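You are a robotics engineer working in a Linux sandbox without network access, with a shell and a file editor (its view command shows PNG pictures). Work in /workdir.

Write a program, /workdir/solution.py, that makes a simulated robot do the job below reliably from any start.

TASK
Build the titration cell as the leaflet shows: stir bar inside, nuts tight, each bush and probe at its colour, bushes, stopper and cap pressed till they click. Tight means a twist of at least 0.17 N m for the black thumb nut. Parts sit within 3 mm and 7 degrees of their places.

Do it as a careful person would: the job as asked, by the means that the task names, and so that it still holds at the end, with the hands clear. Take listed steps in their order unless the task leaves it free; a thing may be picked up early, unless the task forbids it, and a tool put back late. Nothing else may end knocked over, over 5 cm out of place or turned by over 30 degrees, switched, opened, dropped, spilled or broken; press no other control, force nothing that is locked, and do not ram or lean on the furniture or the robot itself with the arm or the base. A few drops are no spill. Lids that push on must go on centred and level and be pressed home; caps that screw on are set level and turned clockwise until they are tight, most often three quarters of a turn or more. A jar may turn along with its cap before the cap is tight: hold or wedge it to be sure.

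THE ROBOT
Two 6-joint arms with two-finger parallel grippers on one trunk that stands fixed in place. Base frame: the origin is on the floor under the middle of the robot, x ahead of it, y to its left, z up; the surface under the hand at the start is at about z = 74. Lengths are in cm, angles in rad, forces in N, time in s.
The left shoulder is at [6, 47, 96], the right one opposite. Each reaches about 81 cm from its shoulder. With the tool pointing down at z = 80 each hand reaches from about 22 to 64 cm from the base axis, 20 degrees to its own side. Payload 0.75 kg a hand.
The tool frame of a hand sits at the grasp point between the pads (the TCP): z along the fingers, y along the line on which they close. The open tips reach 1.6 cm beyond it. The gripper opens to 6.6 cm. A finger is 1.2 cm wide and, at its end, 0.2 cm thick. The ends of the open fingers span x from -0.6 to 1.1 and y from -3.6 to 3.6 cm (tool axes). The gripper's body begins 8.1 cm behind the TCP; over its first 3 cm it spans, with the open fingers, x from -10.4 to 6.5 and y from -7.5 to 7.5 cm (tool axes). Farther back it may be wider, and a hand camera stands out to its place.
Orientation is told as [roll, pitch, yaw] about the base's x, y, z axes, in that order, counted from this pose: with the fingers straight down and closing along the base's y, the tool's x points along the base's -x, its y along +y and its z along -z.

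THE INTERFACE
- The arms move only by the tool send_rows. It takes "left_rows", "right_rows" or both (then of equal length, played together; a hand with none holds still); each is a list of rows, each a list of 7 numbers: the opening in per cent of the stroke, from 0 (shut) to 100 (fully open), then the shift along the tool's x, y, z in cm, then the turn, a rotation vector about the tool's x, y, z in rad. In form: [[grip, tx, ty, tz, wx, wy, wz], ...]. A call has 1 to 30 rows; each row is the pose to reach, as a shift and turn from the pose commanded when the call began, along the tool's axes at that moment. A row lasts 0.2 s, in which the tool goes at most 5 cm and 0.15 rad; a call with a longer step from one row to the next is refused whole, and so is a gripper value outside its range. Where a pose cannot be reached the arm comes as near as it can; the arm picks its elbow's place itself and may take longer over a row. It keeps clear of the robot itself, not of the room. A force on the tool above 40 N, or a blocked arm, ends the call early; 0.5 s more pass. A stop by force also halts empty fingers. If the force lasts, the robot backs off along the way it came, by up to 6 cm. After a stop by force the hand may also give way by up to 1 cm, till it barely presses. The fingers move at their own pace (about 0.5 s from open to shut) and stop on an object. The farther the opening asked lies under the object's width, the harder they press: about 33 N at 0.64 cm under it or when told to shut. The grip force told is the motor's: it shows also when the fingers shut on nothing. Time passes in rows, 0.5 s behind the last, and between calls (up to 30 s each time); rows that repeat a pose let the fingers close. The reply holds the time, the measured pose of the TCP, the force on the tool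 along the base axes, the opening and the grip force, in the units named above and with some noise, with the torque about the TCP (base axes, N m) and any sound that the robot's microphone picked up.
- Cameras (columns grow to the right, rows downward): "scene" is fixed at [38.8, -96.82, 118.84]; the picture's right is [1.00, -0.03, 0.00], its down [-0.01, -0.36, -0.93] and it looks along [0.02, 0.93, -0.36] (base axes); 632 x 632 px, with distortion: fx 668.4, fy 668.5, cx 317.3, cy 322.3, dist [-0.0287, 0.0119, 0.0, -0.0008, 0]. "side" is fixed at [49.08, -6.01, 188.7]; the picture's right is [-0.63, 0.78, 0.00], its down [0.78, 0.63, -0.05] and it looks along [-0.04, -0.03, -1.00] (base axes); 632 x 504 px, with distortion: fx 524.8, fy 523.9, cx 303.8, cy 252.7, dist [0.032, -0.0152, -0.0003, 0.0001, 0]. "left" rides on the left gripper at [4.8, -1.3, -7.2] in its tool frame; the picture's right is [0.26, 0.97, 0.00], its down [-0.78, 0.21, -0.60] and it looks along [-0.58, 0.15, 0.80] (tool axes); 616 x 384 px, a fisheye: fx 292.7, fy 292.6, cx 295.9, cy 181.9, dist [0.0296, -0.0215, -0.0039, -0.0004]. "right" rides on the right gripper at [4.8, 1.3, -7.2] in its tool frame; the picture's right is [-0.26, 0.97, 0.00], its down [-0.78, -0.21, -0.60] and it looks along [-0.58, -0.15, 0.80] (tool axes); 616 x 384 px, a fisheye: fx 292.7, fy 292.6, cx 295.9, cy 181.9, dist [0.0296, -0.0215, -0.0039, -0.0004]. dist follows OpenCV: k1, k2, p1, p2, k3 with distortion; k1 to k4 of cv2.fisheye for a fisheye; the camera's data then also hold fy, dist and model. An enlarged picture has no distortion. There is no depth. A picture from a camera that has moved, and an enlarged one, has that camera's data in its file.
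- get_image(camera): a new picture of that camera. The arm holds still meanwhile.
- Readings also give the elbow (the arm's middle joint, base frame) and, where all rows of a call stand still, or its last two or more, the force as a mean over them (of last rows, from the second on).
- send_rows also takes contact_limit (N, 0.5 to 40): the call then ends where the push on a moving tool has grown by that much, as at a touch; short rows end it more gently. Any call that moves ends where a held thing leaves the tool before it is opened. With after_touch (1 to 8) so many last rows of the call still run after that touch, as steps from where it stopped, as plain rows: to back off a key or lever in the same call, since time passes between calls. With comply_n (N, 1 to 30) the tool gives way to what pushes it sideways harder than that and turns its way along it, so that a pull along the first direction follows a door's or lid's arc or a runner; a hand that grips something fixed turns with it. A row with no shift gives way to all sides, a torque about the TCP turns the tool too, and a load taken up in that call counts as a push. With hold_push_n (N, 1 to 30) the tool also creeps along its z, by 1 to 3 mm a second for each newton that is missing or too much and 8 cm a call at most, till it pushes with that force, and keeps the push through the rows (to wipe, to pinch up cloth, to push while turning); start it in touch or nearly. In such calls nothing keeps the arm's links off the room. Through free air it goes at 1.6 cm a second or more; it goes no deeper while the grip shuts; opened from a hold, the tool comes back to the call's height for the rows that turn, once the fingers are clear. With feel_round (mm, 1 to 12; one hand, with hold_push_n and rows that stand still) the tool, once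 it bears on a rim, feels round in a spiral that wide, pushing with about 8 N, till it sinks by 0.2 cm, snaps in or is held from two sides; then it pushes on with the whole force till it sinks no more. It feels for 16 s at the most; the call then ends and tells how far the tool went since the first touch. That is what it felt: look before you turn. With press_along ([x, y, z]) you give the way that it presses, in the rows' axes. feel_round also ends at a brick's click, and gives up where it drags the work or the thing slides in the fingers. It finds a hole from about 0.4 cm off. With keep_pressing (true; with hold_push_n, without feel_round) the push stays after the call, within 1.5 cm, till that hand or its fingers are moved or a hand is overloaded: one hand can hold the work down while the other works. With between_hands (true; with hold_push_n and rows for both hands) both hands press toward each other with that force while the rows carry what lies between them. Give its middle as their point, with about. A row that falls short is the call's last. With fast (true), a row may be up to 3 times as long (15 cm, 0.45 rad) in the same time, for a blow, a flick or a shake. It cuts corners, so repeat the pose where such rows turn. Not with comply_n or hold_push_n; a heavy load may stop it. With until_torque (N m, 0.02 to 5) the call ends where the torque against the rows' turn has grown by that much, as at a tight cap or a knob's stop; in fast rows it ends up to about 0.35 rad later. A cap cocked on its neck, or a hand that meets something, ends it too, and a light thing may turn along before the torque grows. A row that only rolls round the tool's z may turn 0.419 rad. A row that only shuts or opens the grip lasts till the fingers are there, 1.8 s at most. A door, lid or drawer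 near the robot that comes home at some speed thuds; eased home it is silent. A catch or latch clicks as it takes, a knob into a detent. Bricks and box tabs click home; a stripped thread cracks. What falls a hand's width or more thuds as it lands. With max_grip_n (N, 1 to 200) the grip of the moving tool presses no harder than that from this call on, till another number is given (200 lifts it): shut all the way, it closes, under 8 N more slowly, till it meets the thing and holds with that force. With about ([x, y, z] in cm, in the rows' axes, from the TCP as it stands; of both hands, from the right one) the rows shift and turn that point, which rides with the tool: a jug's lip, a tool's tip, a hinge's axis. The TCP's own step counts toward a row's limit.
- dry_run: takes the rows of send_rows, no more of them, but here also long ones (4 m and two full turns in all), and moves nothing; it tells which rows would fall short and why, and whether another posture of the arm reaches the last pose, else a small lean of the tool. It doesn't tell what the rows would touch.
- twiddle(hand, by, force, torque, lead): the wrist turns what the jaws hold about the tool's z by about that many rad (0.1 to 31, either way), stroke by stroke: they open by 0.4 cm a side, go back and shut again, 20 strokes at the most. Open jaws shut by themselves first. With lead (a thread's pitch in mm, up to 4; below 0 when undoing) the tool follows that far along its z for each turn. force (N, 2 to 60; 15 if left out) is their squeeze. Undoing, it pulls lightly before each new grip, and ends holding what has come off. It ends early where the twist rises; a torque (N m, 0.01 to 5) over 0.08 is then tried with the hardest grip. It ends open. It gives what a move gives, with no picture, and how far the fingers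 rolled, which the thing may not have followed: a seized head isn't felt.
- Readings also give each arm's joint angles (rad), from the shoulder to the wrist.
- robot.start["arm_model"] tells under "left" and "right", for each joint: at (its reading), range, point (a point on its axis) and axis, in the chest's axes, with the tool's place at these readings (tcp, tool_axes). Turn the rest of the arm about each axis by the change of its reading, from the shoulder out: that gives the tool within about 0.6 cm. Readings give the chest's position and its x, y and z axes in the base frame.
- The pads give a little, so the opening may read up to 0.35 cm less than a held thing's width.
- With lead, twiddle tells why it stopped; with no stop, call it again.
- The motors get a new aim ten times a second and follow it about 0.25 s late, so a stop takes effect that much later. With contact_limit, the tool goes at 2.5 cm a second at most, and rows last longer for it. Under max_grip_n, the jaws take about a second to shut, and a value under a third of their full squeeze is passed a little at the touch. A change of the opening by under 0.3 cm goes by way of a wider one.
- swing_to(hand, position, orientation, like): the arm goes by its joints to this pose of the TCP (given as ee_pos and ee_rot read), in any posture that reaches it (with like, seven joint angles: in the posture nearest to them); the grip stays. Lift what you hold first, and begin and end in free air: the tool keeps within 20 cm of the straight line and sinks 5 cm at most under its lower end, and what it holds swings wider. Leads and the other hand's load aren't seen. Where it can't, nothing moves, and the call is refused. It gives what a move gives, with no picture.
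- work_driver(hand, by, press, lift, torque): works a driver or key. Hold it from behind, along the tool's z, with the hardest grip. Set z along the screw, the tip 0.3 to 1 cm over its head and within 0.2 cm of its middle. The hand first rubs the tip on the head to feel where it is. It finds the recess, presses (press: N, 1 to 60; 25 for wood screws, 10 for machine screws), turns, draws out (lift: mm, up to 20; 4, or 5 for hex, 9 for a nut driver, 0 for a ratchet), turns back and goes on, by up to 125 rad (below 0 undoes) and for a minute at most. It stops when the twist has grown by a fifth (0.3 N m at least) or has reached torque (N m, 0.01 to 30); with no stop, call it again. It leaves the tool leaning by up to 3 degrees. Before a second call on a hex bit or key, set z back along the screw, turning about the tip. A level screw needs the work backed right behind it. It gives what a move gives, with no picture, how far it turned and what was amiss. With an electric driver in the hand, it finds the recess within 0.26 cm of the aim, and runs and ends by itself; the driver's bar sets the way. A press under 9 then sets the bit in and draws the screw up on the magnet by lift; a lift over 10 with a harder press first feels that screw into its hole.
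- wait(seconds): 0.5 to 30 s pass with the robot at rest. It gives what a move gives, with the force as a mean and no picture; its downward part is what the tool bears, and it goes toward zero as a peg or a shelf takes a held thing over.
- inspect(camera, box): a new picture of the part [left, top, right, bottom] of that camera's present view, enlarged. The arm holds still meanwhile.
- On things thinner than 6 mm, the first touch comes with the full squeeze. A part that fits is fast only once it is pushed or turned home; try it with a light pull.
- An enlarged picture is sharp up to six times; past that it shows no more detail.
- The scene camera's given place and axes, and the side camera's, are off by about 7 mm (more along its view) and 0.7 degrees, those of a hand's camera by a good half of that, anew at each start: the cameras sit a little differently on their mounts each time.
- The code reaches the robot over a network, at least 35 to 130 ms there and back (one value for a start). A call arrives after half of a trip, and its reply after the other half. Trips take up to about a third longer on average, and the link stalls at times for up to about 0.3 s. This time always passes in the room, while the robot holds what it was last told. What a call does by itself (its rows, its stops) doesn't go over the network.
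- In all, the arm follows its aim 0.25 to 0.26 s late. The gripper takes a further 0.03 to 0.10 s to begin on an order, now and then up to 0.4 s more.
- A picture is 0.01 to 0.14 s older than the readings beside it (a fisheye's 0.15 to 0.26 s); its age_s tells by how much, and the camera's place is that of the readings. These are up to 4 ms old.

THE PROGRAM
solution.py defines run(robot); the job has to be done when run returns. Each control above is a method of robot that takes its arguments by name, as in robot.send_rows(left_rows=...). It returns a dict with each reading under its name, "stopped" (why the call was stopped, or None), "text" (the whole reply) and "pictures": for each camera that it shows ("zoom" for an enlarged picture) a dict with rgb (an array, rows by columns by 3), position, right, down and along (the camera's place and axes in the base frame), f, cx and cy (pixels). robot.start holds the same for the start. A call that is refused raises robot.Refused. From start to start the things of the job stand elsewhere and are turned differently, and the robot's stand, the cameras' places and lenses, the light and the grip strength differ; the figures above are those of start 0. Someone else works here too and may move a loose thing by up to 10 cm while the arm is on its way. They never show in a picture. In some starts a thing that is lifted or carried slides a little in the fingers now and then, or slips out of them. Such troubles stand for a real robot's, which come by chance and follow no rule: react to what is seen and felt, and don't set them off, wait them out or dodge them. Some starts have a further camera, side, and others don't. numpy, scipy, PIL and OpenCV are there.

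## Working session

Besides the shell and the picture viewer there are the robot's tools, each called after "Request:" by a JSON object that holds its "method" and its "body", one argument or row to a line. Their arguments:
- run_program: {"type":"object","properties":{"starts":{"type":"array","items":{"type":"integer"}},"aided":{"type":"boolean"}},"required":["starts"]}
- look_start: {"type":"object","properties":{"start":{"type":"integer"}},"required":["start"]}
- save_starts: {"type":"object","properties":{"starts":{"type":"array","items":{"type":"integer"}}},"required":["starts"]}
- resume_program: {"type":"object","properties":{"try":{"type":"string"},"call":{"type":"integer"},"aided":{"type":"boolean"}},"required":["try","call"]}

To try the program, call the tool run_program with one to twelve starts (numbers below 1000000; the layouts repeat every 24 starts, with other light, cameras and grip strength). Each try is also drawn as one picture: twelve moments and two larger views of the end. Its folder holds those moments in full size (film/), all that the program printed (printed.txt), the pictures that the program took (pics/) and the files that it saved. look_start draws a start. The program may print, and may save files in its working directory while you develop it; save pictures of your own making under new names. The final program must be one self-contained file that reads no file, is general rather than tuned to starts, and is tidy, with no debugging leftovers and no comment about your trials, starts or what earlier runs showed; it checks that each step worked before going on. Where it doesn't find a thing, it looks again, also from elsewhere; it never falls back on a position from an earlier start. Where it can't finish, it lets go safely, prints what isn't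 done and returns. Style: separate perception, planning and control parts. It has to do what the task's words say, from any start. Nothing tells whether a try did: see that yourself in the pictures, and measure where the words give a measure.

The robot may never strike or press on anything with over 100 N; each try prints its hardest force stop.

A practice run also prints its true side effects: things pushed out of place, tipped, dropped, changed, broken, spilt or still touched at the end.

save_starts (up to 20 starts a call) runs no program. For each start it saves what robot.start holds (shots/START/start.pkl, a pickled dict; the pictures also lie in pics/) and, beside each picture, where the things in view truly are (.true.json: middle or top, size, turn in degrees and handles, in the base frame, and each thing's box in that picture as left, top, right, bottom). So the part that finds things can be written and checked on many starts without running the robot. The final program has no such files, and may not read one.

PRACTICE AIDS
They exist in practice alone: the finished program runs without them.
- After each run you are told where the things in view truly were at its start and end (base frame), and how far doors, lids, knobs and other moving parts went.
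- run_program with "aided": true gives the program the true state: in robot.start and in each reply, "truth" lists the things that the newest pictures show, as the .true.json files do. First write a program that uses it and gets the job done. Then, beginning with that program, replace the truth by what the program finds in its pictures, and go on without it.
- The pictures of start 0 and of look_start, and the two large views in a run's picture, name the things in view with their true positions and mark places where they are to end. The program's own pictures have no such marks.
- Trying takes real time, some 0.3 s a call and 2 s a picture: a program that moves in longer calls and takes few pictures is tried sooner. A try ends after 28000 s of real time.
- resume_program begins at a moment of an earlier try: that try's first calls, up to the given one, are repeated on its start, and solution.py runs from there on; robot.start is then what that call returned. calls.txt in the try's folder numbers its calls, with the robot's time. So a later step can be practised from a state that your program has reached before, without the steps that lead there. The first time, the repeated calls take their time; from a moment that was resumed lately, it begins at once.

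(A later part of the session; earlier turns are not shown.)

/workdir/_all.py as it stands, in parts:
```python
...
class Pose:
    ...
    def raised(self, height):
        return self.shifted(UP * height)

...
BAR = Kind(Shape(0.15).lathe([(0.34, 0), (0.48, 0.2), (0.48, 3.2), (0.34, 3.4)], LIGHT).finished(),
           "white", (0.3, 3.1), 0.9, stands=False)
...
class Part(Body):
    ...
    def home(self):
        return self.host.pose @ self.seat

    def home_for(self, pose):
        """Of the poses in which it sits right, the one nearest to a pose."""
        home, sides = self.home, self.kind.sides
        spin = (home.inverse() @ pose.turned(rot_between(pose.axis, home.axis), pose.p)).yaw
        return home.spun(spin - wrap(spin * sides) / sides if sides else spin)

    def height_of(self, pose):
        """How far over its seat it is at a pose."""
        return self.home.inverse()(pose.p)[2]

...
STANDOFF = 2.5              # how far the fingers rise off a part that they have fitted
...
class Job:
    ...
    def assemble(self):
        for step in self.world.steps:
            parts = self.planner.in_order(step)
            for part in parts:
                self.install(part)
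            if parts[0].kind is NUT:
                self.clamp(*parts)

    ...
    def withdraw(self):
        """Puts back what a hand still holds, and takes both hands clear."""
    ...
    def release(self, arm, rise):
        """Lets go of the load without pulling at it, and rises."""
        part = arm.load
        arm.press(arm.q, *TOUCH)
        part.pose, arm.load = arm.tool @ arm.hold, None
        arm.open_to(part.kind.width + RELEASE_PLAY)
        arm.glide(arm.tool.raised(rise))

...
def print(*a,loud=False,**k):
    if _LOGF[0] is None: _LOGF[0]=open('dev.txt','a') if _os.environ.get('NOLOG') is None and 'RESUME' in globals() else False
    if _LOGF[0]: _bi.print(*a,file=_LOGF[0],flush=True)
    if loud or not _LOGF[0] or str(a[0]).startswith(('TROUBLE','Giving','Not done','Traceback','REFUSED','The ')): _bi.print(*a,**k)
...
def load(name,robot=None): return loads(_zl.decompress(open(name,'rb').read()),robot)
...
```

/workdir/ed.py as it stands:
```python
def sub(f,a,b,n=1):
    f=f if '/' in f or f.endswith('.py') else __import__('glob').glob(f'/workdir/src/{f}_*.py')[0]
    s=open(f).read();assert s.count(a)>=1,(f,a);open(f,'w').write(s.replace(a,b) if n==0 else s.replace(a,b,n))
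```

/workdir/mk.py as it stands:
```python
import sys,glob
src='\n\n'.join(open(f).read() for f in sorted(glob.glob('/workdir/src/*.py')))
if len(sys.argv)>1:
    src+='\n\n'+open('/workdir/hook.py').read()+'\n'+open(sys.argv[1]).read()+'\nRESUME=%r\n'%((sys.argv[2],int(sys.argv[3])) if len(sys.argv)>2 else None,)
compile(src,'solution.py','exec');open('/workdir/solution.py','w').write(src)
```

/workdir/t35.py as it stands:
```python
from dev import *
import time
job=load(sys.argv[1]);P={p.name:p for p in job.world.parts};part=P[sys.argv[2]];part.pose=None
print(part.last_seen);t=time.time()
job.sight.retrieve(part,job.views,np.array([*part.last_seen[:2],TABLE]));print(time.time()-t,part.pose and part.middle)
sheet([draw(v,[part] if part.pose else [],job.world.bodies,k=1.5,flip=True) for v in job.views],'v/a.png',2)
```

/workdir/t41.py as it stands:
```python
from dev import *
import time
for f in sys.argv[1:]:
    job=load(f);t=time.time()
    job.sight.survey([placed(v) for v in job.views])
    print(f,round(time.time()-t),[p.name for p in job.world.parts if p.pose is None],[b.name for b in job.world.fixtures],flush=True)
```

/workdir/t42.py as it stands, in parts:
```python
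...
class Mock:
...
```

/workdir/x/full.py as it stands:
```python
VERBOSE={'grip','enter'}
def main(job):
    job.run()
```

```bash
cd /workdir && cat > t49.py <<'E'
from t42 import *
import _all
job=load(sys.argv[1]);m=Mock(job);job.robot=m;job.link.robot=m
for a in job.arms: a.__dict__.setdefault('is_adrift',False);a.offsets=a.offsets*0
for p in job.world.parts: p.__dict__.setdefault('misses',2)
def gauge(arm,part):
    if arm.load is not part: part.pose=part.home_for(part.pose).raised(part.kind.thread if not part.fitted else 0)
    return True
job.sight.gauge=gauge;job.sight.spot=lambda *a:True
job.find=lambda part:setattr(part,'pose',part.home@BAR.rests['lying'])
_all.snap=lambda *a:print(a[1],m.n)
inst=job.install
def install(p): m.part=p;inst(p)
job.install=install
job.assemble();job.withdraw();print(job.undone,m.n)
E
export OMP_NUM_THREADS=1; (timeout 560 python3 t49.py runs/027_start10/state_0059.bin 2>&1 | grep -v "^  at" | tail -50 | cut -c1-200 | tr '\n' ';' ) & (for a in "runs/029_start1/find_0130.bin stir\ bar" "runs/027_start10/find_0085.bin stir\ bar" "runs/027_start10/find_0801.bin cap"; do eval python3 t35.py $a; done; python3 t41.py runs/027_start10/explore.bin runs/027_start13/explore.bin); wait
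```

```text
[58.05 -4.81 77.85]
0.5830686092376709 [58.67 -4.09 78.33]
[ 48.83 -10.56  77.85]
0.7607154846191406 [49.46 -9.73 78.33]
[ 31.54 -44.44  74.65]
  matches [(0.98, np.float64(0.91), array([ 38.7, -46.8,  74.9])), (0.75, np.float64(0.93), array([ 38.5, -46.8,  75.1])), (0.95, np.float64(0.93), array([ 38.6, -46.8,  74.4]))]
1.0165445804595947 [ 38.66 -46.79  74.65]
leg lid [('right', 27, np.float64(3.6))];leg lid [('right', 27, np.float64(3.6))];leg lid [('right', 27, np.float64(3.6))];TROUBLE the lid gets no nearer to its place;leg lid [('right', 27, np.float64(3.6))];leg lid [('right', 27, np.float64(3.6))];leg lid [('right', 27, np.float64(3.6))];leg lid [('right', 27, np.float64(3.6))];leg lid [('right', 27, np.float64(3.6))];leg lid [('right', 27, np.float64(3.6))];TROUBLE the lid gets no nearer to its place;leg lid [('right', 27, np.float64(3.6))];leg lid [('right', 27, np.float64(3.6))];leg lid [('right', 27, np.float64(3.6))];leg lid [('right', 27, np.float64(3.6))];leg lid [('right', 27, np.float64(3.6))];leg lid [('right', 27, np.float64(3.6))];TROUBLE the lid gets no nearer to its place;leg lid [('right', 27, np.float64(3.6))];leg lid [('right', 27, np.float64(3.6))];leg lid [('right', 27, np.float64(3.6))];leg lid [('right', 27, np.float64(3.6))];leg lid [('right', 27, np.float64(3.6))];leg lid [('right', 27, np.float64(3.6))];TROUBLE the lid gets no nearer to its place;leg lid [('right', 27, np.float64(3.6))];leg lid [('right', 27, np.float64(3.6))];leg lid [('right', 27, np.float64(3.6))];leg lid [('right', 27, np.float64(3.6))];leg lid [('right', 27, np.float64(3.6))];leg lid [('right', 27, np.float64(3.6))];TROUBLE the lid gets no nearer to its place;Traceback (most recent call last):;  File "/workdir/t49.py", line 15, in <module>;    job.assemble();job.withdraw();print(job.undone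,m.n);    ~~~~~~~~~~~~^^;  File "/workdir/_all.py", line 2077, in assemble;    self.install(part);    ~~~~~~~~~~~~^^^^^^;  File "/workdir/t49.py", line 13, in install;    def install(p): m.part=p;inst(p);                             ~~~~^^^;  File "/workdir/_all.py", line 2083, in install;    self.persist(self.fit, part);    ~~~~~~~~~~~~^^^^^^^^^^^^^^^^;  File "/workdir/_all.py", line 2097, in persist;    return action(*arguments);  File "/workdir/_all.py", line 2231, in fit;    raise Trouble(f"the {part.name} gets no nearer to its place");_all.Trouble: the lid gets no nearer to its place;runs/027_start10/explore.bin 7 [] ['rack', 'block']
runs/027_start13/explore.bin 7 [] ['rack', 'block']
```

```bash
cd /workdir && cat > /tmp/e.py <<'E'
from ed import sub
sub('h','''        self.release(arm, STANDOFF)

''','''        self.release(arm, STANDOFF)
        part.pose = part.home_for(part.pose).raised(np.clip(part.height_of(part.pose), 0.0, kind.entry - 0.2))

''')
E
python3 /tmp/e.py; export OMP_NUM_THREADS=1; timeout 560 python3 t49.py runs/027_start10/state_0059.bin 2>&1 | grep -v "^  at" | tail -50 | cut -c1-300 | tr '\n' ';'
```

```text
leg stir bar [('right', 10, np.float64(5.8))];stir bar 18;leg lid [('left', 48, np.float64(4.6))];lid 44;leg left thumb nut [('right', 28, np.float64(3.9))];left thumb nut 71;leg right thumb nut [('right', 42, np.float64(4.4))];right thumb nut 99;  height 0.0;  height 0.0;  friction right [0. 0. 0. 0. 0. 0.];  tw 40@ 40@ 40@ ;left thumb nut 141;  height 0.0;  friction right [0. 0. 0. 0. 0. 0.];  tw 40@ 40@ 40@ ;right thumb nut 169;leg orange bush [('right', 28, np.float64(3.6))];orange bush 331;leg blue bush [('left', 20, np.float64(3.7)), ('right', 28, np.float64(3.6))];leg blue bush [('right', 28, np.float64(3.6))];blue bush 536;leg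 green bush [('right', 10, np.float64(4.2))];green bush 711;leg yellow bush [('right', 28, np.float64(3.7))];yellow bush 892;leg red bush [('right', 28, np.float64(4.4))];red bush 1043;leg stopper [('right', 20, np.float64(3.8))];stopper 1220;leg orange probe [('right', 28, np.float64(3.6))];orange probe 1244;leg blue probe [('right', 28, np.float64(3.6))];blue probe 1270;leg green probe [('right', 28, np.float64(3.8))];green probe 1296;leg yellow probe [('right', 28, np.float64(3.6))];yellow probe 1320;leg red probe [('right', 28, np.float64(3.6))];red probe 1347;leg cap [('right', 28, np.float64(4.3))];cap 1527;{'blue bush': 'was not heard to click', 'orange bush': 'was not heard to click', 'green bush': 'was not heard to click', 'red bush': 'was not heard to click', 'yellow bush': 'was not heard to click', 'stopper': 'was not heard to click', 'cap': 'was not heard to click'} 1530;
```

```bash
cd /workdir && python3 mk.py x/full.py && cp -r src bak/src_c9b && df -h /workdir | tail -1 && du -sh runs
```

```text
/dev/vda        252G  5.4G   76G   7% /
3.7G	runs
```

Request:
{"method": "run_program", "body": {
  "starts": [0,2,3,4,5,16,17,19],
  "aided": true
}}

```text
start 0: the program ran to its end; ended at 1394 s after 842 calls; force stops 0; side effects: none; picture: runs/030_start0/film.png
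truly, at the start (base frame, cm): long stir bar middle [27.4, 15.9, 74.5], turned 41.0 degrees; cell lid middle [54.6, 26.5, 75.5], turned -7.0 degrees; blue electrode middle [53.4, -27.3, 79.8], turned -107.0 degrees; yellow temperature probe middle [49.4, -23.4, 79.4], turned -107.0 degrees; red dosing tip middle [47.9, -28.2, 79.6], turned -107.0 degrees; green gas frit middle [54.9, -22.5, 79.4], turned -107.0 degrees; orange drying tube middle [51.9, -32.1, 81.3], turned -107.0 degrees; black thumb nut middle [34.1, 28.2, 74.7], turned -102.0 degrees; black thumb nut middle [31.6, 21.1, 74.7], turned 143.0 degrees; blue port bush middle [36.2, 17.4, 75.1], turned -122.0 degrees; yellow port bush middle [49.1, 15.7, 75.1], turned -141.0 degrees; red port bush middle [46.8, -13.2, 75.1], turned 161.0 degrees; green port bush middle [59.0, -39.7, 75.1], turned -51.0 degrees; orange port bush middle [33.2, 4.5, 75.1], turned -75.0 degrees; orange drying tube cap middle [39.1, -24.1, 74.6], turned 71.0 degrees; purple stopper middle [37.3, -9.4, 75.5], turned 72.0 degrees
truly, at the end (base frame, cm): long stir bar middle [48.3, 0.2, 78.3], turned 48.0 degrees; cell lid middle [48.0, 0.0, 85.5], turned -90.0 degrees; blue electrode middle [51.2, 0.0, 85.2], turned -97.0 degrees; yellow temperature probe middle [48.9, -3.2, 84.8], turned -91.0 degrees; red dosing tip middle [45.3, -1.9, 85.0], turned -79.0 degrees; green gas frit middle [45.3, 2.0, 84.8], turned -85.0 degrees; orange drying tube middle [49.0, 3.1, 86.7], turned -52.0 degrees; black thumb nut middle [49.4, -7.8, 85.8], turned -124.0 degrees; black thumb nut middle [49.4, 7.8, 85.7], turned -3.0 degrees; blue port bush middle [51.3, 0.0, 85.1], turned -107.0 degrees; yellow port bush middle [49.0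, -3.2, 85.1], turned -142.0 degrees; red port bush middle [45.3, -1.9, 85.1], turned 175.0 degrees; green port bush middle [45.3, 2.0, 85.1], turned -83.0 degrees; orange port bush middle [49.0, 3.1, 85.1], turned -74.0 degrees; orange drying tube cap middle [49.0, 3.1, 90.3], turned 94.0 degrees; purple stopper middle [48.0, 0.0, 87.1], turned 59.0 degrees
end 842 t=1362 23:35:32

start 2: the program ran to its end; ended at 1519 s after 896 calls; force stops 0; side effects: none; picture: runs/030_start2/film.png
truly, at the start (base frame, cm): long stir bar middle [41.6, -7.5, 74.5], turned -49.0 degrees; cell lid middle [63.1, 16.3, 75.5], turned 89.0 degrees; blue electrode middle [63.1, -24.2, 79.8], turned -122.0 degrees; yellow temperature probe middle [60.2, -19.5, 79.4], turned -122.0 degrees; red dosing tip middle [57.5, -23.7, 79.6], turned -122.0 degrees; green gas frit middle [65.7, -20.0, 79.4], turned -122.0 degrees; orange drying tube middle [60.5, -28.5, 81.3], turned -122.0 degrees; black thumb nut middle [34.4, 22.6, 74.7], turned 132.0 degrees; black thumb nut middle [38.7, 10.5, 74.7], turned 145.0 degrees; blue port bush middle [46.5, 21.1, 75.1], turned 108.0 degrees; yellow port bush middle [44.6, 10.4, 75.1], turned 136.0 degrees; red port bush middle [41.1, -16.2, 75.1], turned -6.0 degrees; green port bush middle [49.0, -24.7, 75.1], turned -84.0 degrees; orange port bush middle [39.6, 3.6, 75.1], turned 149.0 degrees; orange drying tube cap middle [46.1, -29.0, 74.6], turned 64.0 degrees; purple stopper middle [48.9, -18.4, 75.5], turned 54.0 degrees
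truly, at the end (base frame, cm): long stir bar middle [53.2, -4.8, 78.3], turned -138.0 degrees; cell lid middle [53.0, -5.1, 85.5], turned -90.0 degrees; blue electrode middle [56.3, -5.1, 85.2], turned -100.0 degrees; yellow temperature probe middle [54.0, -8.3, 84.8], turned -109.0 degrees; red dosing tip middle [50.3, -7.1, 85.0], turned -81.0 degrees; green gas frit middle [50.4, -3.1, 84.8], turned -123.0 degrees; orange drying tube middle [54.1, -1.9, 86.7], turned -100.0 degrees; black thumb nut middle [54.4, -12.8, 85.8], turned 91.0 degrees; black thumb nut middle [54.4, 2.8, 85.7], turned 22.0 degrees; blue port bush middle [56.3, -5.1, 85.1], turned 64.0 degrees; yellow port bush middle [54.0, -8.2, 85.1], turned 151.0 degrees; red port bush middle [50.3, -7.0, 85.1], turned -6.0 degrees; green port bush middle [50.3, -3.1, 85.1], turned -98.0 degrees; orange port bush middle [54.0, -2.0, 85.1], turned 133.0 degrees; orange drying tube cap middle [54.1, -1.9, 90.3], turned 72.0 degrees; purple stopper middle [53.0, -5.1, 87.1], turned 83.0 degrees
end 896 t=1435 23:34:58

start 3: the program ran to its end; ended at 1430 s after 882 calls; force stops 0; side effects: none; picture: runs/030_start3/film.png
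truly, at the start (base frame, cm): long stir bar middle [35.5, 12.1, 74.5], turned -63.0 degrees; cell lid middle [58.5, 22.4, 75.5], turned 88.0 degrees; blue electrode middle [58.5, -29.5, 79.8], turned -104.0 degrees; yellow temperature probe middle [54.2, -25.8, 79.4], turned -104.0 degrees; red dosing tip middle [53.0, -30.7, 79.6], turned -104.0 degrees; green gas frit middle [59.7, -24.6, 79.4], turned -104.0 degrees; orange drying tube middle [57.3, -34.3, 81.3], turned -104.0 degrees; black thumb nut middle [31.1, 26.9, 74.7], turned -28.0 degrees; black thumb nut middle [42.7, 14.3, 74.7], turned 5.0 degrees; blue port bush middle [27.9, 19.8, 75.1], turned 143.0 degrees; yellow port bush middle [40.8, 22.0, 75.1], turned -114.0 degrees; red port bush middle [50.2, -17.6, 75.1], turned -95.0 degrees; green port bush middle [45.0, -24.6, 75.1], turned -111.0 degrees; orange port bush middle [44.2, 8.3, 75.1], turned -143.0 degrees; orange drying tube cap middle [40.4, -39.4, 74.6], turned 82.0 degrees; purple stopper middle [35.6, -9.1, 75.5], turned -100.0 degrees
truly, at the end (base frame, cm): long stir bar middle [48.2, -4.8, 78.3], turned -135.0 degrees; cell lid middle [48.0, -5.0, 85.5], turned -89.0 degrees; blue electrode middle [51.3, -5.0, 85.2], turned -73.0 degrees; yellow temperature probe middle [49.0, -8.1, 84.8], turned -85.0 degrees; red dosing tip middle [45.3, -7.1, 85.0], turned -76.0 degrees; green gas frit middle [45.3, -3.1, 84.8], turned -90.0 degrees; orange drying tube middle [49.0, -1.9, 86.7], turned -79.0 degrees; black thumb nut middle [49.4, -12.8, 85.7], turned 6.0 degrees; black thumb nut middle [49.4, 2.8, 85.7], turned -92.0 degrees; blue port bush middle [51.3, -5.0, 85.1], turned -140.0 degrees; yellow port bush middle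 [49.0, -8.2, 85.1], turned -143.0 degrees; red port bush middle [45.3, -7.0, 85.1], turned -139.0 degrees; green port bush middle [45.3, -3.1, 85.1], turned -124.0 degrees; orange port bush middle [49.0, -1.9, 85.1], turned -158.0 degrees; orange drying tube cap middle [49.0, -1.9, 90.3], turned 111.0 degrees; purple stopper middle [48.0, -5.0, 87.1], turned -100.0 degrees
REFUSED swing_to it found no way there; nothing moved
REFUSED swing_to it found no way there; nothing moved
TROUBLE the fingers missed the left thumb nut
REFUSED swing_to it found no way there; nothing moved
REFUSED swing_to it found no way there; nothing moved
REFUSED swing_to it found no way there; nothing moved
end 877 t=1458 23:34:57

start 4: the program ran to its end; ended at 381 s after 290 calls; force stops 0; side effects: none; picture: runs/030_start4/film.png
truly, at the start (base frame, cm): long stir bar middle [47.0, 10.5, 74.5], turned 144.0 degrees; cell lid middle [62.3, 26.3, 75.5], turned -16.0 degrees; blue electrode middle [63.1, -29.9, 79.8], turned -60.0 degrees; yellow temperature probe middle [57.5, -30.2, 79.4], turned -60.0 degrees; red dosing tip middle [60.0, -34.6, 79.6], turned -60.0 degrees; green gas frit middle [60.6, -25.6, 79.4], turned -60.0 degrees; orange drying tube middle [65.6, -34.2, 81.3], turned -60.0 degrees; black thumb nut middle [35.9, 22.4, 74.7], turned -21.0 degrees; black thumb nut middle [35.4, 7.2, 74.7], turned 168.0 degrees; blue port bush middle [43.5, 26.5, 75.1], turned 161.0 degrees; yellow port bush middle [47.4, 21.5, 75.1], turned 14.0 degrees; red port bush middle [45.0, -19.6, 75.1], turned -62.0 degrees; green port bush middle [47.9, -33.2, 75.1], turned 172.0 degrees; orange port bush middle [41.3, 0.1, 75.1], turned -48.0 degrees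; orange drying tube cap middle [47.1, -37.9, 74.6], turned -101.0 degrees; purple stopper middle [41.5, -27.6, 75.5], turned -155.0 degrees
truly, at the end (base frame, cm): long stir bar middle [53.3, -5.0, 78.3], turned 42.0 degrees; cell lid middle [53.0, -5.1, 85.5], turned -90.0 degrees; blue electrode middle [63.1, -29.9, 79.8], turned -60.0 degrees; yellow temperature probe middle [57.5, -30.2, 79.4], turned -60.0 degrees; red dosing tip middle [60.0, -34.6, 79.6], turned -60.0 degrees; green gas frit middle [60.6, -25.6, 79.4], turned -60.0 degrees; orange drying tube middle [65.6, -34.2, 81.3], turned -60.0 degrees; black thumb nut middle [59.9, -21.1, 74.7], turned -134.0 degrees; black thumb nut middle [54.4, 2.8, 86.3], turned 153.0 degrees; blue port bush middle [43.5, 26.5, 75.1], turned 161.0 degrees; yellow port bush middle [47.4, 21.5, 75.1], turned 14.0 degrees; red port bush middle [45.0, -19.6, 75.1], turned -62.0 degrees; green port bush middle [47.9, -33.2, 75.1], turned 172.0 degrees; orange port bush middle [41.3, 0.1, 75.1], turned -48.0 degrees; orange drying tube cap middle [47.1, -37.9, 74.6], turned -101.0 degrees; purple stopper middle [41.5, -27.6, 75.5], turned -155.0 degrees
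TROUBLE the fingers missed the right thumb nut
TROUBLE the right thumb nut does not show at its seat
TROUBLE the right thumb nut does not show at its seat
TROUBLE the right thumb nut does not show at its seat
TROUBLE the right thumb nut does not show at its seat
TROUBLE the right thumb nut does not show at its seat
TROUBLE the right thumb nut does not show at its seat
TROUBLE the right thumb nut does not show at its seat
TROUBLE the right thumb nut does not show at its seat
TROUBLE the right thumb nut does not show at its seat
Giving up: the right thumb nut does not show at its seat
Not done: the left thumb nut is not tight
Not done: the right thumb nut is not tight
Not done: the blue bush is not in place
Not done: the orange bush is not in place
Not done: the green bush is not in place
Not done: the red bush is not in place
Not done: the yellow bush is not in place
Not done: the stopper is not in place
Not done: the blue probe is not in place
Not done: the yellow probe is not in place
Not done: the green probe is not in place
Not done: the red probe is not in place
Not done: the orange probe is not in place
Not done: the cap is not in place
end 290 t=409 23:35:29

start 5: the program ran to its end; ended at 1677 s after 1195 calls; force stops 0; side effects: none; picture: runs/030_start5/film.png
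truly, at the start (base frame, cm): long stir bar middle [48.4, 20.7, 74.5], turned -42.0 degrees; cell lid middle [68.1, 23.8, 75.5], turned 7.0 degrees; blue electrode middle [63.1, -26.7, 79.8], turned -65.0 degrees; yellow temperature probe middle [57.5, -26.5, 79.4], turned -65.0 degrees; red dosing tip middle [59.6, -31.1, 79.6], turned -65.0 degrees; green gas frit middle [61.0, -22.2, 79.4], turned -65.0 degrees; orange drying tube middle [65.2, -31.2, 81.3], turned -65.0 degrees; black thumb nut middle [40.3, 23.4, 74.7], turned -102.0 degrees; black thumb nut middle [38.2, 12.8, 74.7], turned -110.0 degrees; blue port bush middle [47.7, 26.0, 75.1], turned -63.0 degrees; yellow port bush middle [55.2, 18.4, 75.1], turned -30.0 degrees; red port bush middle [50.2, -13.8, 75.1], turned -111.0 degrees; green port bush middle [49.4, -36.7, 75.1], turned 104.0 degrees; orange port bush middle [42.2, -1.7, 75.1], turned 16.0 degrees; orange drying tube cap middle [37.2, -18.9, 74.6], turned 158.0 degrees; purple stopper middle [45.9, -6.0, 75.5], turned -53.0 degrees
truly, at the end (base frame, cm): long stir bar middle [58.3, -0.4, 78.3], turned 135.0 degrees; cell lid middle [58.0, -0.1, 85.5], turned -90.0 degrees; blue electrode middle [61.3, -0.1, 85.2], turned 21.0 degrees; yellow temperature probe middle [59.1, -3.2, 84.8], turned 5.0 degrees; red dosing tip middle [55.4, -2.1, 85.0], turned -48.0 degrees; green gas frit middle [55.4, 1.8, 84.8], turned -52.0 degrees; orange drying tube middle [59.1, 3.0, 86.7], turned 34.0 degrees; black thumb nut middle [59.4, -7.8, 85.8], turned -140.0 degrees; black thumb nut middle [59.4, 7.8, 85.7], turned -162.0 degrees; blue port bush middle [61.3, -0.1, 85.1], turned -49.0 degrees; yellow port bush middle [59.1,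 -3.2, 85.1], turned -60.0 degrees; red port bush middle [55.4, -2.0, 85.1], turned -81.0 degrees; green port bush middle [55.4, 1.8, 85.1], turned 86.0 degrees; orange port bush middle [59.1, 3.0, 85.1], turned 56.0 degrees; orange drying tube cap middle [59.1, 3.0, 90.3], turned -87.0 degrees; purple stopper middle [58.0, -0.1, 87.1], turned -54.0 degrees
TROUBLE the lid does not go home
TROUBLE the lid does not go home
TROUBLE the right thumb nut is not where it was
end 1195 t=1657 23:35:30

start 16: the program ran to its end; ended at 1362 s after 863 calls; force stops 3, the hardest at 45 N; side effects: none; picture: runs/030_start16/film.png
truly, at the start (base frame, cm): long stir bar middle [38.0, 5.5, 74.5], turned -149.0 degrees; cell lid middle [58.0, 14.5, 75.5], turned -92.0 degrees; blue electrode middle [62.8, -30.6, 79.8], turned -104.0 degrees; yellow temperature probe middle [58.6, -27.0, 79.4], turned -104.0 degrees; red dosing tip middle [57.4, -31.9, 79.6], turned -104.0 degrees; green gas frit middle [64.0, -25.8, 79.4], turned -104.0 degrees; orange drying tube middle [61.6, -35.5, 81.3], turned -104.0 degrees; black thumb nut middle [47.6, 15.1, 74.7], turned 45.0 degrees; black thumb nut middle [33.8, 14.6, 74.7], turned -147.0 degrees; blue port bush middle [42.6, 11.6, 75.1], turned 66.0 degrees; yellow port bush middle [43.8, 20.4, 75.1], turned -169.0 degrees; red port bush middle [48.6, -29.1, 75.1], turned -5.0 degrees; green port bush middle [52.0, -41.1, 75.1], turned -171.0 degrees; orange port bush middle [57.0, 1.4, 75.1], turned 151.0 degrees; orange drying tube cap middle [39.1, -40.5, 74.6], turned 77.0 degrees; purple stopper middle [34.8, -9.4, 75.5], turned 7.0 degrees
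truly, at the end (base frame, cm): long stir bar middle [53.5, -9.8, 78.3], turned -143.0 degrees; cell lid middle [53.0, -9.9, 85.5], turned -90.0 degrees; blue electrode middle [56.3, -9.9, 85.2], turned -78.0 degrees; yellow temperature probe middle [54.0, -13.1, 84.8], turned -76.0 degrees; red dosing tip middle [50.3, -11.9, 85.0], turned -58.0 degrees; green gas frit middle [50.3, -8.0, 84.8], turned -72.0 degrees; orange drying tube middle [54.0, -6.8, 86.7], turned -75.0 degrees; black thumb nut middle [54.4, -2.2, 85.7], turned -124.0 degrees; black thumb nut middle [54.4, -17.8, 85.7], turned 175.0 degrees; blue port bush middle [56.3, -9.9, 85.1], turned 34.0 degrees; yellow port bush middle [54.0, -13.1, 85.1], turned 161.0 degrees; red port bush middle [50.4, -11.9, 85.1], turned 25.0 degrees; green port bush middle [50.4, -8.0, 85.1], turned -161.0 degrees; orange port bush middle [54.1, -6.8, 85.1], turned 30.0 degrees; orange drying tube cap middle [54.0, -6.8, 90.3], turned 105.0 degrees; purple stopper middle [53.0, -9.9, 87.1], turned 7.0 degrees
REFUSED swing_to it found no way there; nothing moved
REFUSED swing_to it found no way there; nothing moved
TROUBLE stopped in row 4 (left hand): the force on the tool passed its limit at 40 N (the readings are from after the stop); the commanded pose is now the measured one
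TROUBLE stopped in row 2 (left hand): the force on the tool passed its limit at 40 N (the readings are from after the stop); the commanded pose is now the measured one
TROUBLE stopped in row 4 (left hand): the force on the tool passed its limit at 45 N (the readings are from after the stop); the commanded pose is now the measured one
end 861 t=1317 23:35:26

start 17: the program ran to its end; ended at 1403 s after 835 calls; force stops 0; side effects: none; picture: runs/030_start17/film.png
truly, at the start (base frame, cm): long stir bar middle [38.8, -14.9, 74.5], turned 164.0 degrees; cell lid middle [56.1, 23.1, 75.5], turned 92.0 degrees; blue electrode middle [57.4, -23.5, 79.8], turned -59.0 degrees; yellow temperature probe middle [51.8, -23.9, 79.4], turned -59.0 degrees; red dosing tip middle [54.4, -28.2, 79.6], turned -59.0 degrees; green gas frit middle [54.9, -19.2, 79.4], turned -59.0 degrees; orange drying tube middle [60.0, -27.8, 81.3], turned -59.0 degrees; black thumb nut middle [33.3, 10.8, 74.7], turned 13.0 degrees; black thumb nut middle [32.2, 25.5, 74.7], turned -45.0 degrees; blue port bush middle [45.7, 23.0, 75.1], turned 7.0 degrees; yellow port bush middle [28.5, 10.0, 75.1], turned 153.0 degrees; red port bush middle [34.3, -13.7, 75.1], turned -92.0 degrees; green port bush middle [47.0, -37.8, 75.1], turned -107.0 degrees; orange port bush middle [39.3, 9.5, 75.1], turned -82.0 degrees; orange drying tube cap middle [37.8, -29.2, 74.6], turned 135.0 degrees; purple stopper middle [38.4, -33.7, 75.5], turned -10.0 degrees
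truly, at the end (base frame, cm): long stir bar middle [48.5, -4.9, 78.3], turned 41.0 degrees; cell lid middle [48.1, -5.0, 85.5], turned -90.0 degrees; blue electrode middle [51.4, -5.0, 85.2], turned -44.0 degrees; yellow temperature probe middle [49.1, -8.2, 84.8], turned -54.0 degrees; red dosing tip middle [45.4, -7.0, 85.0], turned -52.0 degrees; green gas frit middle [45.4, -3.1, 84.8], turned -45.0 degrees; orange drying tube middle [49.1, -1.9, 86.7], turned -36.0 degrees; black thumb nut middle [49.4, 2.8, 85.7], turned -88.0 degrees; black thumb nut middle [49.4, -12.8, 85.8], turned -17.0 degrees; blue port bush middle [51.4, -5.0, 85.1], turned 21.0 degrees; yellow port bush middle [49.1, -8.2, 85.1], turned 123.0 degrees; red port bush middle [45.4, -7.0, 85.1], turned -107.0 degrees; green port bush middle [45.4, -3.1, 85.1], turned -123.0 degrees; orange port bush middle [49.1, -1.9, 85.1], turned -82.0 degrees; orange drying tube cap middle [49.1, -1.9, 90.3], turned 144.0 degrees; purple stopper middle [48.1, -5.0, 87.1], turned 20.0 degrees
REFUSED swing_to it found no way there; nothing moved
REFUSED swing_to it found no way there; nothing moved
TROUBLE the right thumb nut does not go into its seat
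end 833 t=1332 23:34:56

start 19: the program ran to its end; ended at 1282 s after 796 calls; force stops 0; side effects: none; picture: runs/030_start19/film.png
truly, at the start (base frame, cm): long stir bar middle [31.2, -9.3, 74.5], turned -97.0 degrees; cell lid middle [59.1, 14.9, 75.5], turned -83.0 degrees; blue electrode middle [59.1, -29.7, 79.8], turned -87.0 degrees; yellow temperature probe middle [54.0, -27.5, 79.4], turned -87.0 degrees; red dosing tip middle [54.3, -32.5, 79.6], turned -87.0 degrees; green gas frit middle [58.9, -24.7, 79.4], turned -87.0 degrees; orange drying tube middle [59.4, -34.7, 81.3], turned -87.0 degrees; black thumb nut middle [35.4, 11.2, 74.7], turned 30.0 degrees; black thumb nut middle [34.0, -2.1, 74.7], turned 75.0 degrees; blue port bush middle [40.8, 12.7, 75.1], turned 89.0 degrees; yellow port bush middle [45.0, 11.2, 75.1], turned -119.0 degrees; red port bush middle [32.5, -13.8, 75.1], turned -162.0 degrees; green port bush middle [46.2, -26.3, 75.1], turned -18.0 degrees; orange port bush middle [40.0, 6.2, 75.1], turned 130.0 degrees; orange drying tube cap middle [38.9, -27.0, 74.6], turned 163.0 degrees; purple stopper middle [27.2, -22.9, 75.5], turned -159.0 degrees
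truly, at the end (base frame, cm): long stir bar middle [48.3, -9.9, 78.3], turned -139.0 degrees; cell lid middle [47.9, -9.9, 85.5], turned -90.0 degrees; blue electrode middle [51.2, -10.0, 85.2], turned -65.0 degrees; yellow temperature probe middle [48.9, -13.1, 84.8], turned -63.0 degrees; red dosing tip middle [45.3, -11.9, 85.0], turned -56.0 degrees; green gas frit middle [45.3, -8.0, 84.8], turned -67.0 degrees; orange drying tube middle [49.0, -6.8, 86.7], turned -56.0 degrees; black thumb nut middle [49.4, -2.2, 85.7], turned 164.0 degrees; black thumb nut middle [49.4, -17.8, 85.8], turned 41.0 degrees; blue port bush middle [51.2, -10.0, 85.1], turned 60.0 degrees; yellow port bush middle [48.9, -13.1, 85.1], turned -105.0 degrees; red port bush middle [45.3, -11.9, 85.1], turned -146.0 degrees; green port bush middle [45.3, -8.0, 85.1], turned -32.0 degrees; orange port bush middle [49.0, -6.8, 85.1], turned 129.0 degrees; orange drying tube cap middle [49.0, -6.8, 90.3], turned -152.0 degrees; purple stopper middle [47.9, -9.9, 87.1], turned 141.0 degrees
end 796 t=1289 23:34:59
```

```bash
cd /workdir; wc -l src/*; ls runs | tail -12; python3 lg.py 030_start4 | cut -c1-220 | tail -120
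```

```text
   344 src/a_geometry.py
   265 src/b_things.py
    99 src/c_linkage.py
   330 src/d_vision.py
   439 src/e_perception.py
   318 src/f_planning.py
   219 src/g_control.py
   414 src/h_job.py
  2428 total
029_start1
029_start11
029_start12
029_start8
030_start0
030_start16
030_start17
030_start19
030_start2
030_start3
030_start4
030_start5
## 030_start4
cell 0.94 [51.91 -5.76 74. ] [59] | sb L20+R20 | sb R20 found stir bar (array([52.98, -4.86, 78.33]), 1.57) [104] | l L42 [135] | ltn L28 at z0.60 T0 [161] | rtn L10+R28 | rtn R28 at z0.60 T0 [214] height 0.6 thud@229 !!
```

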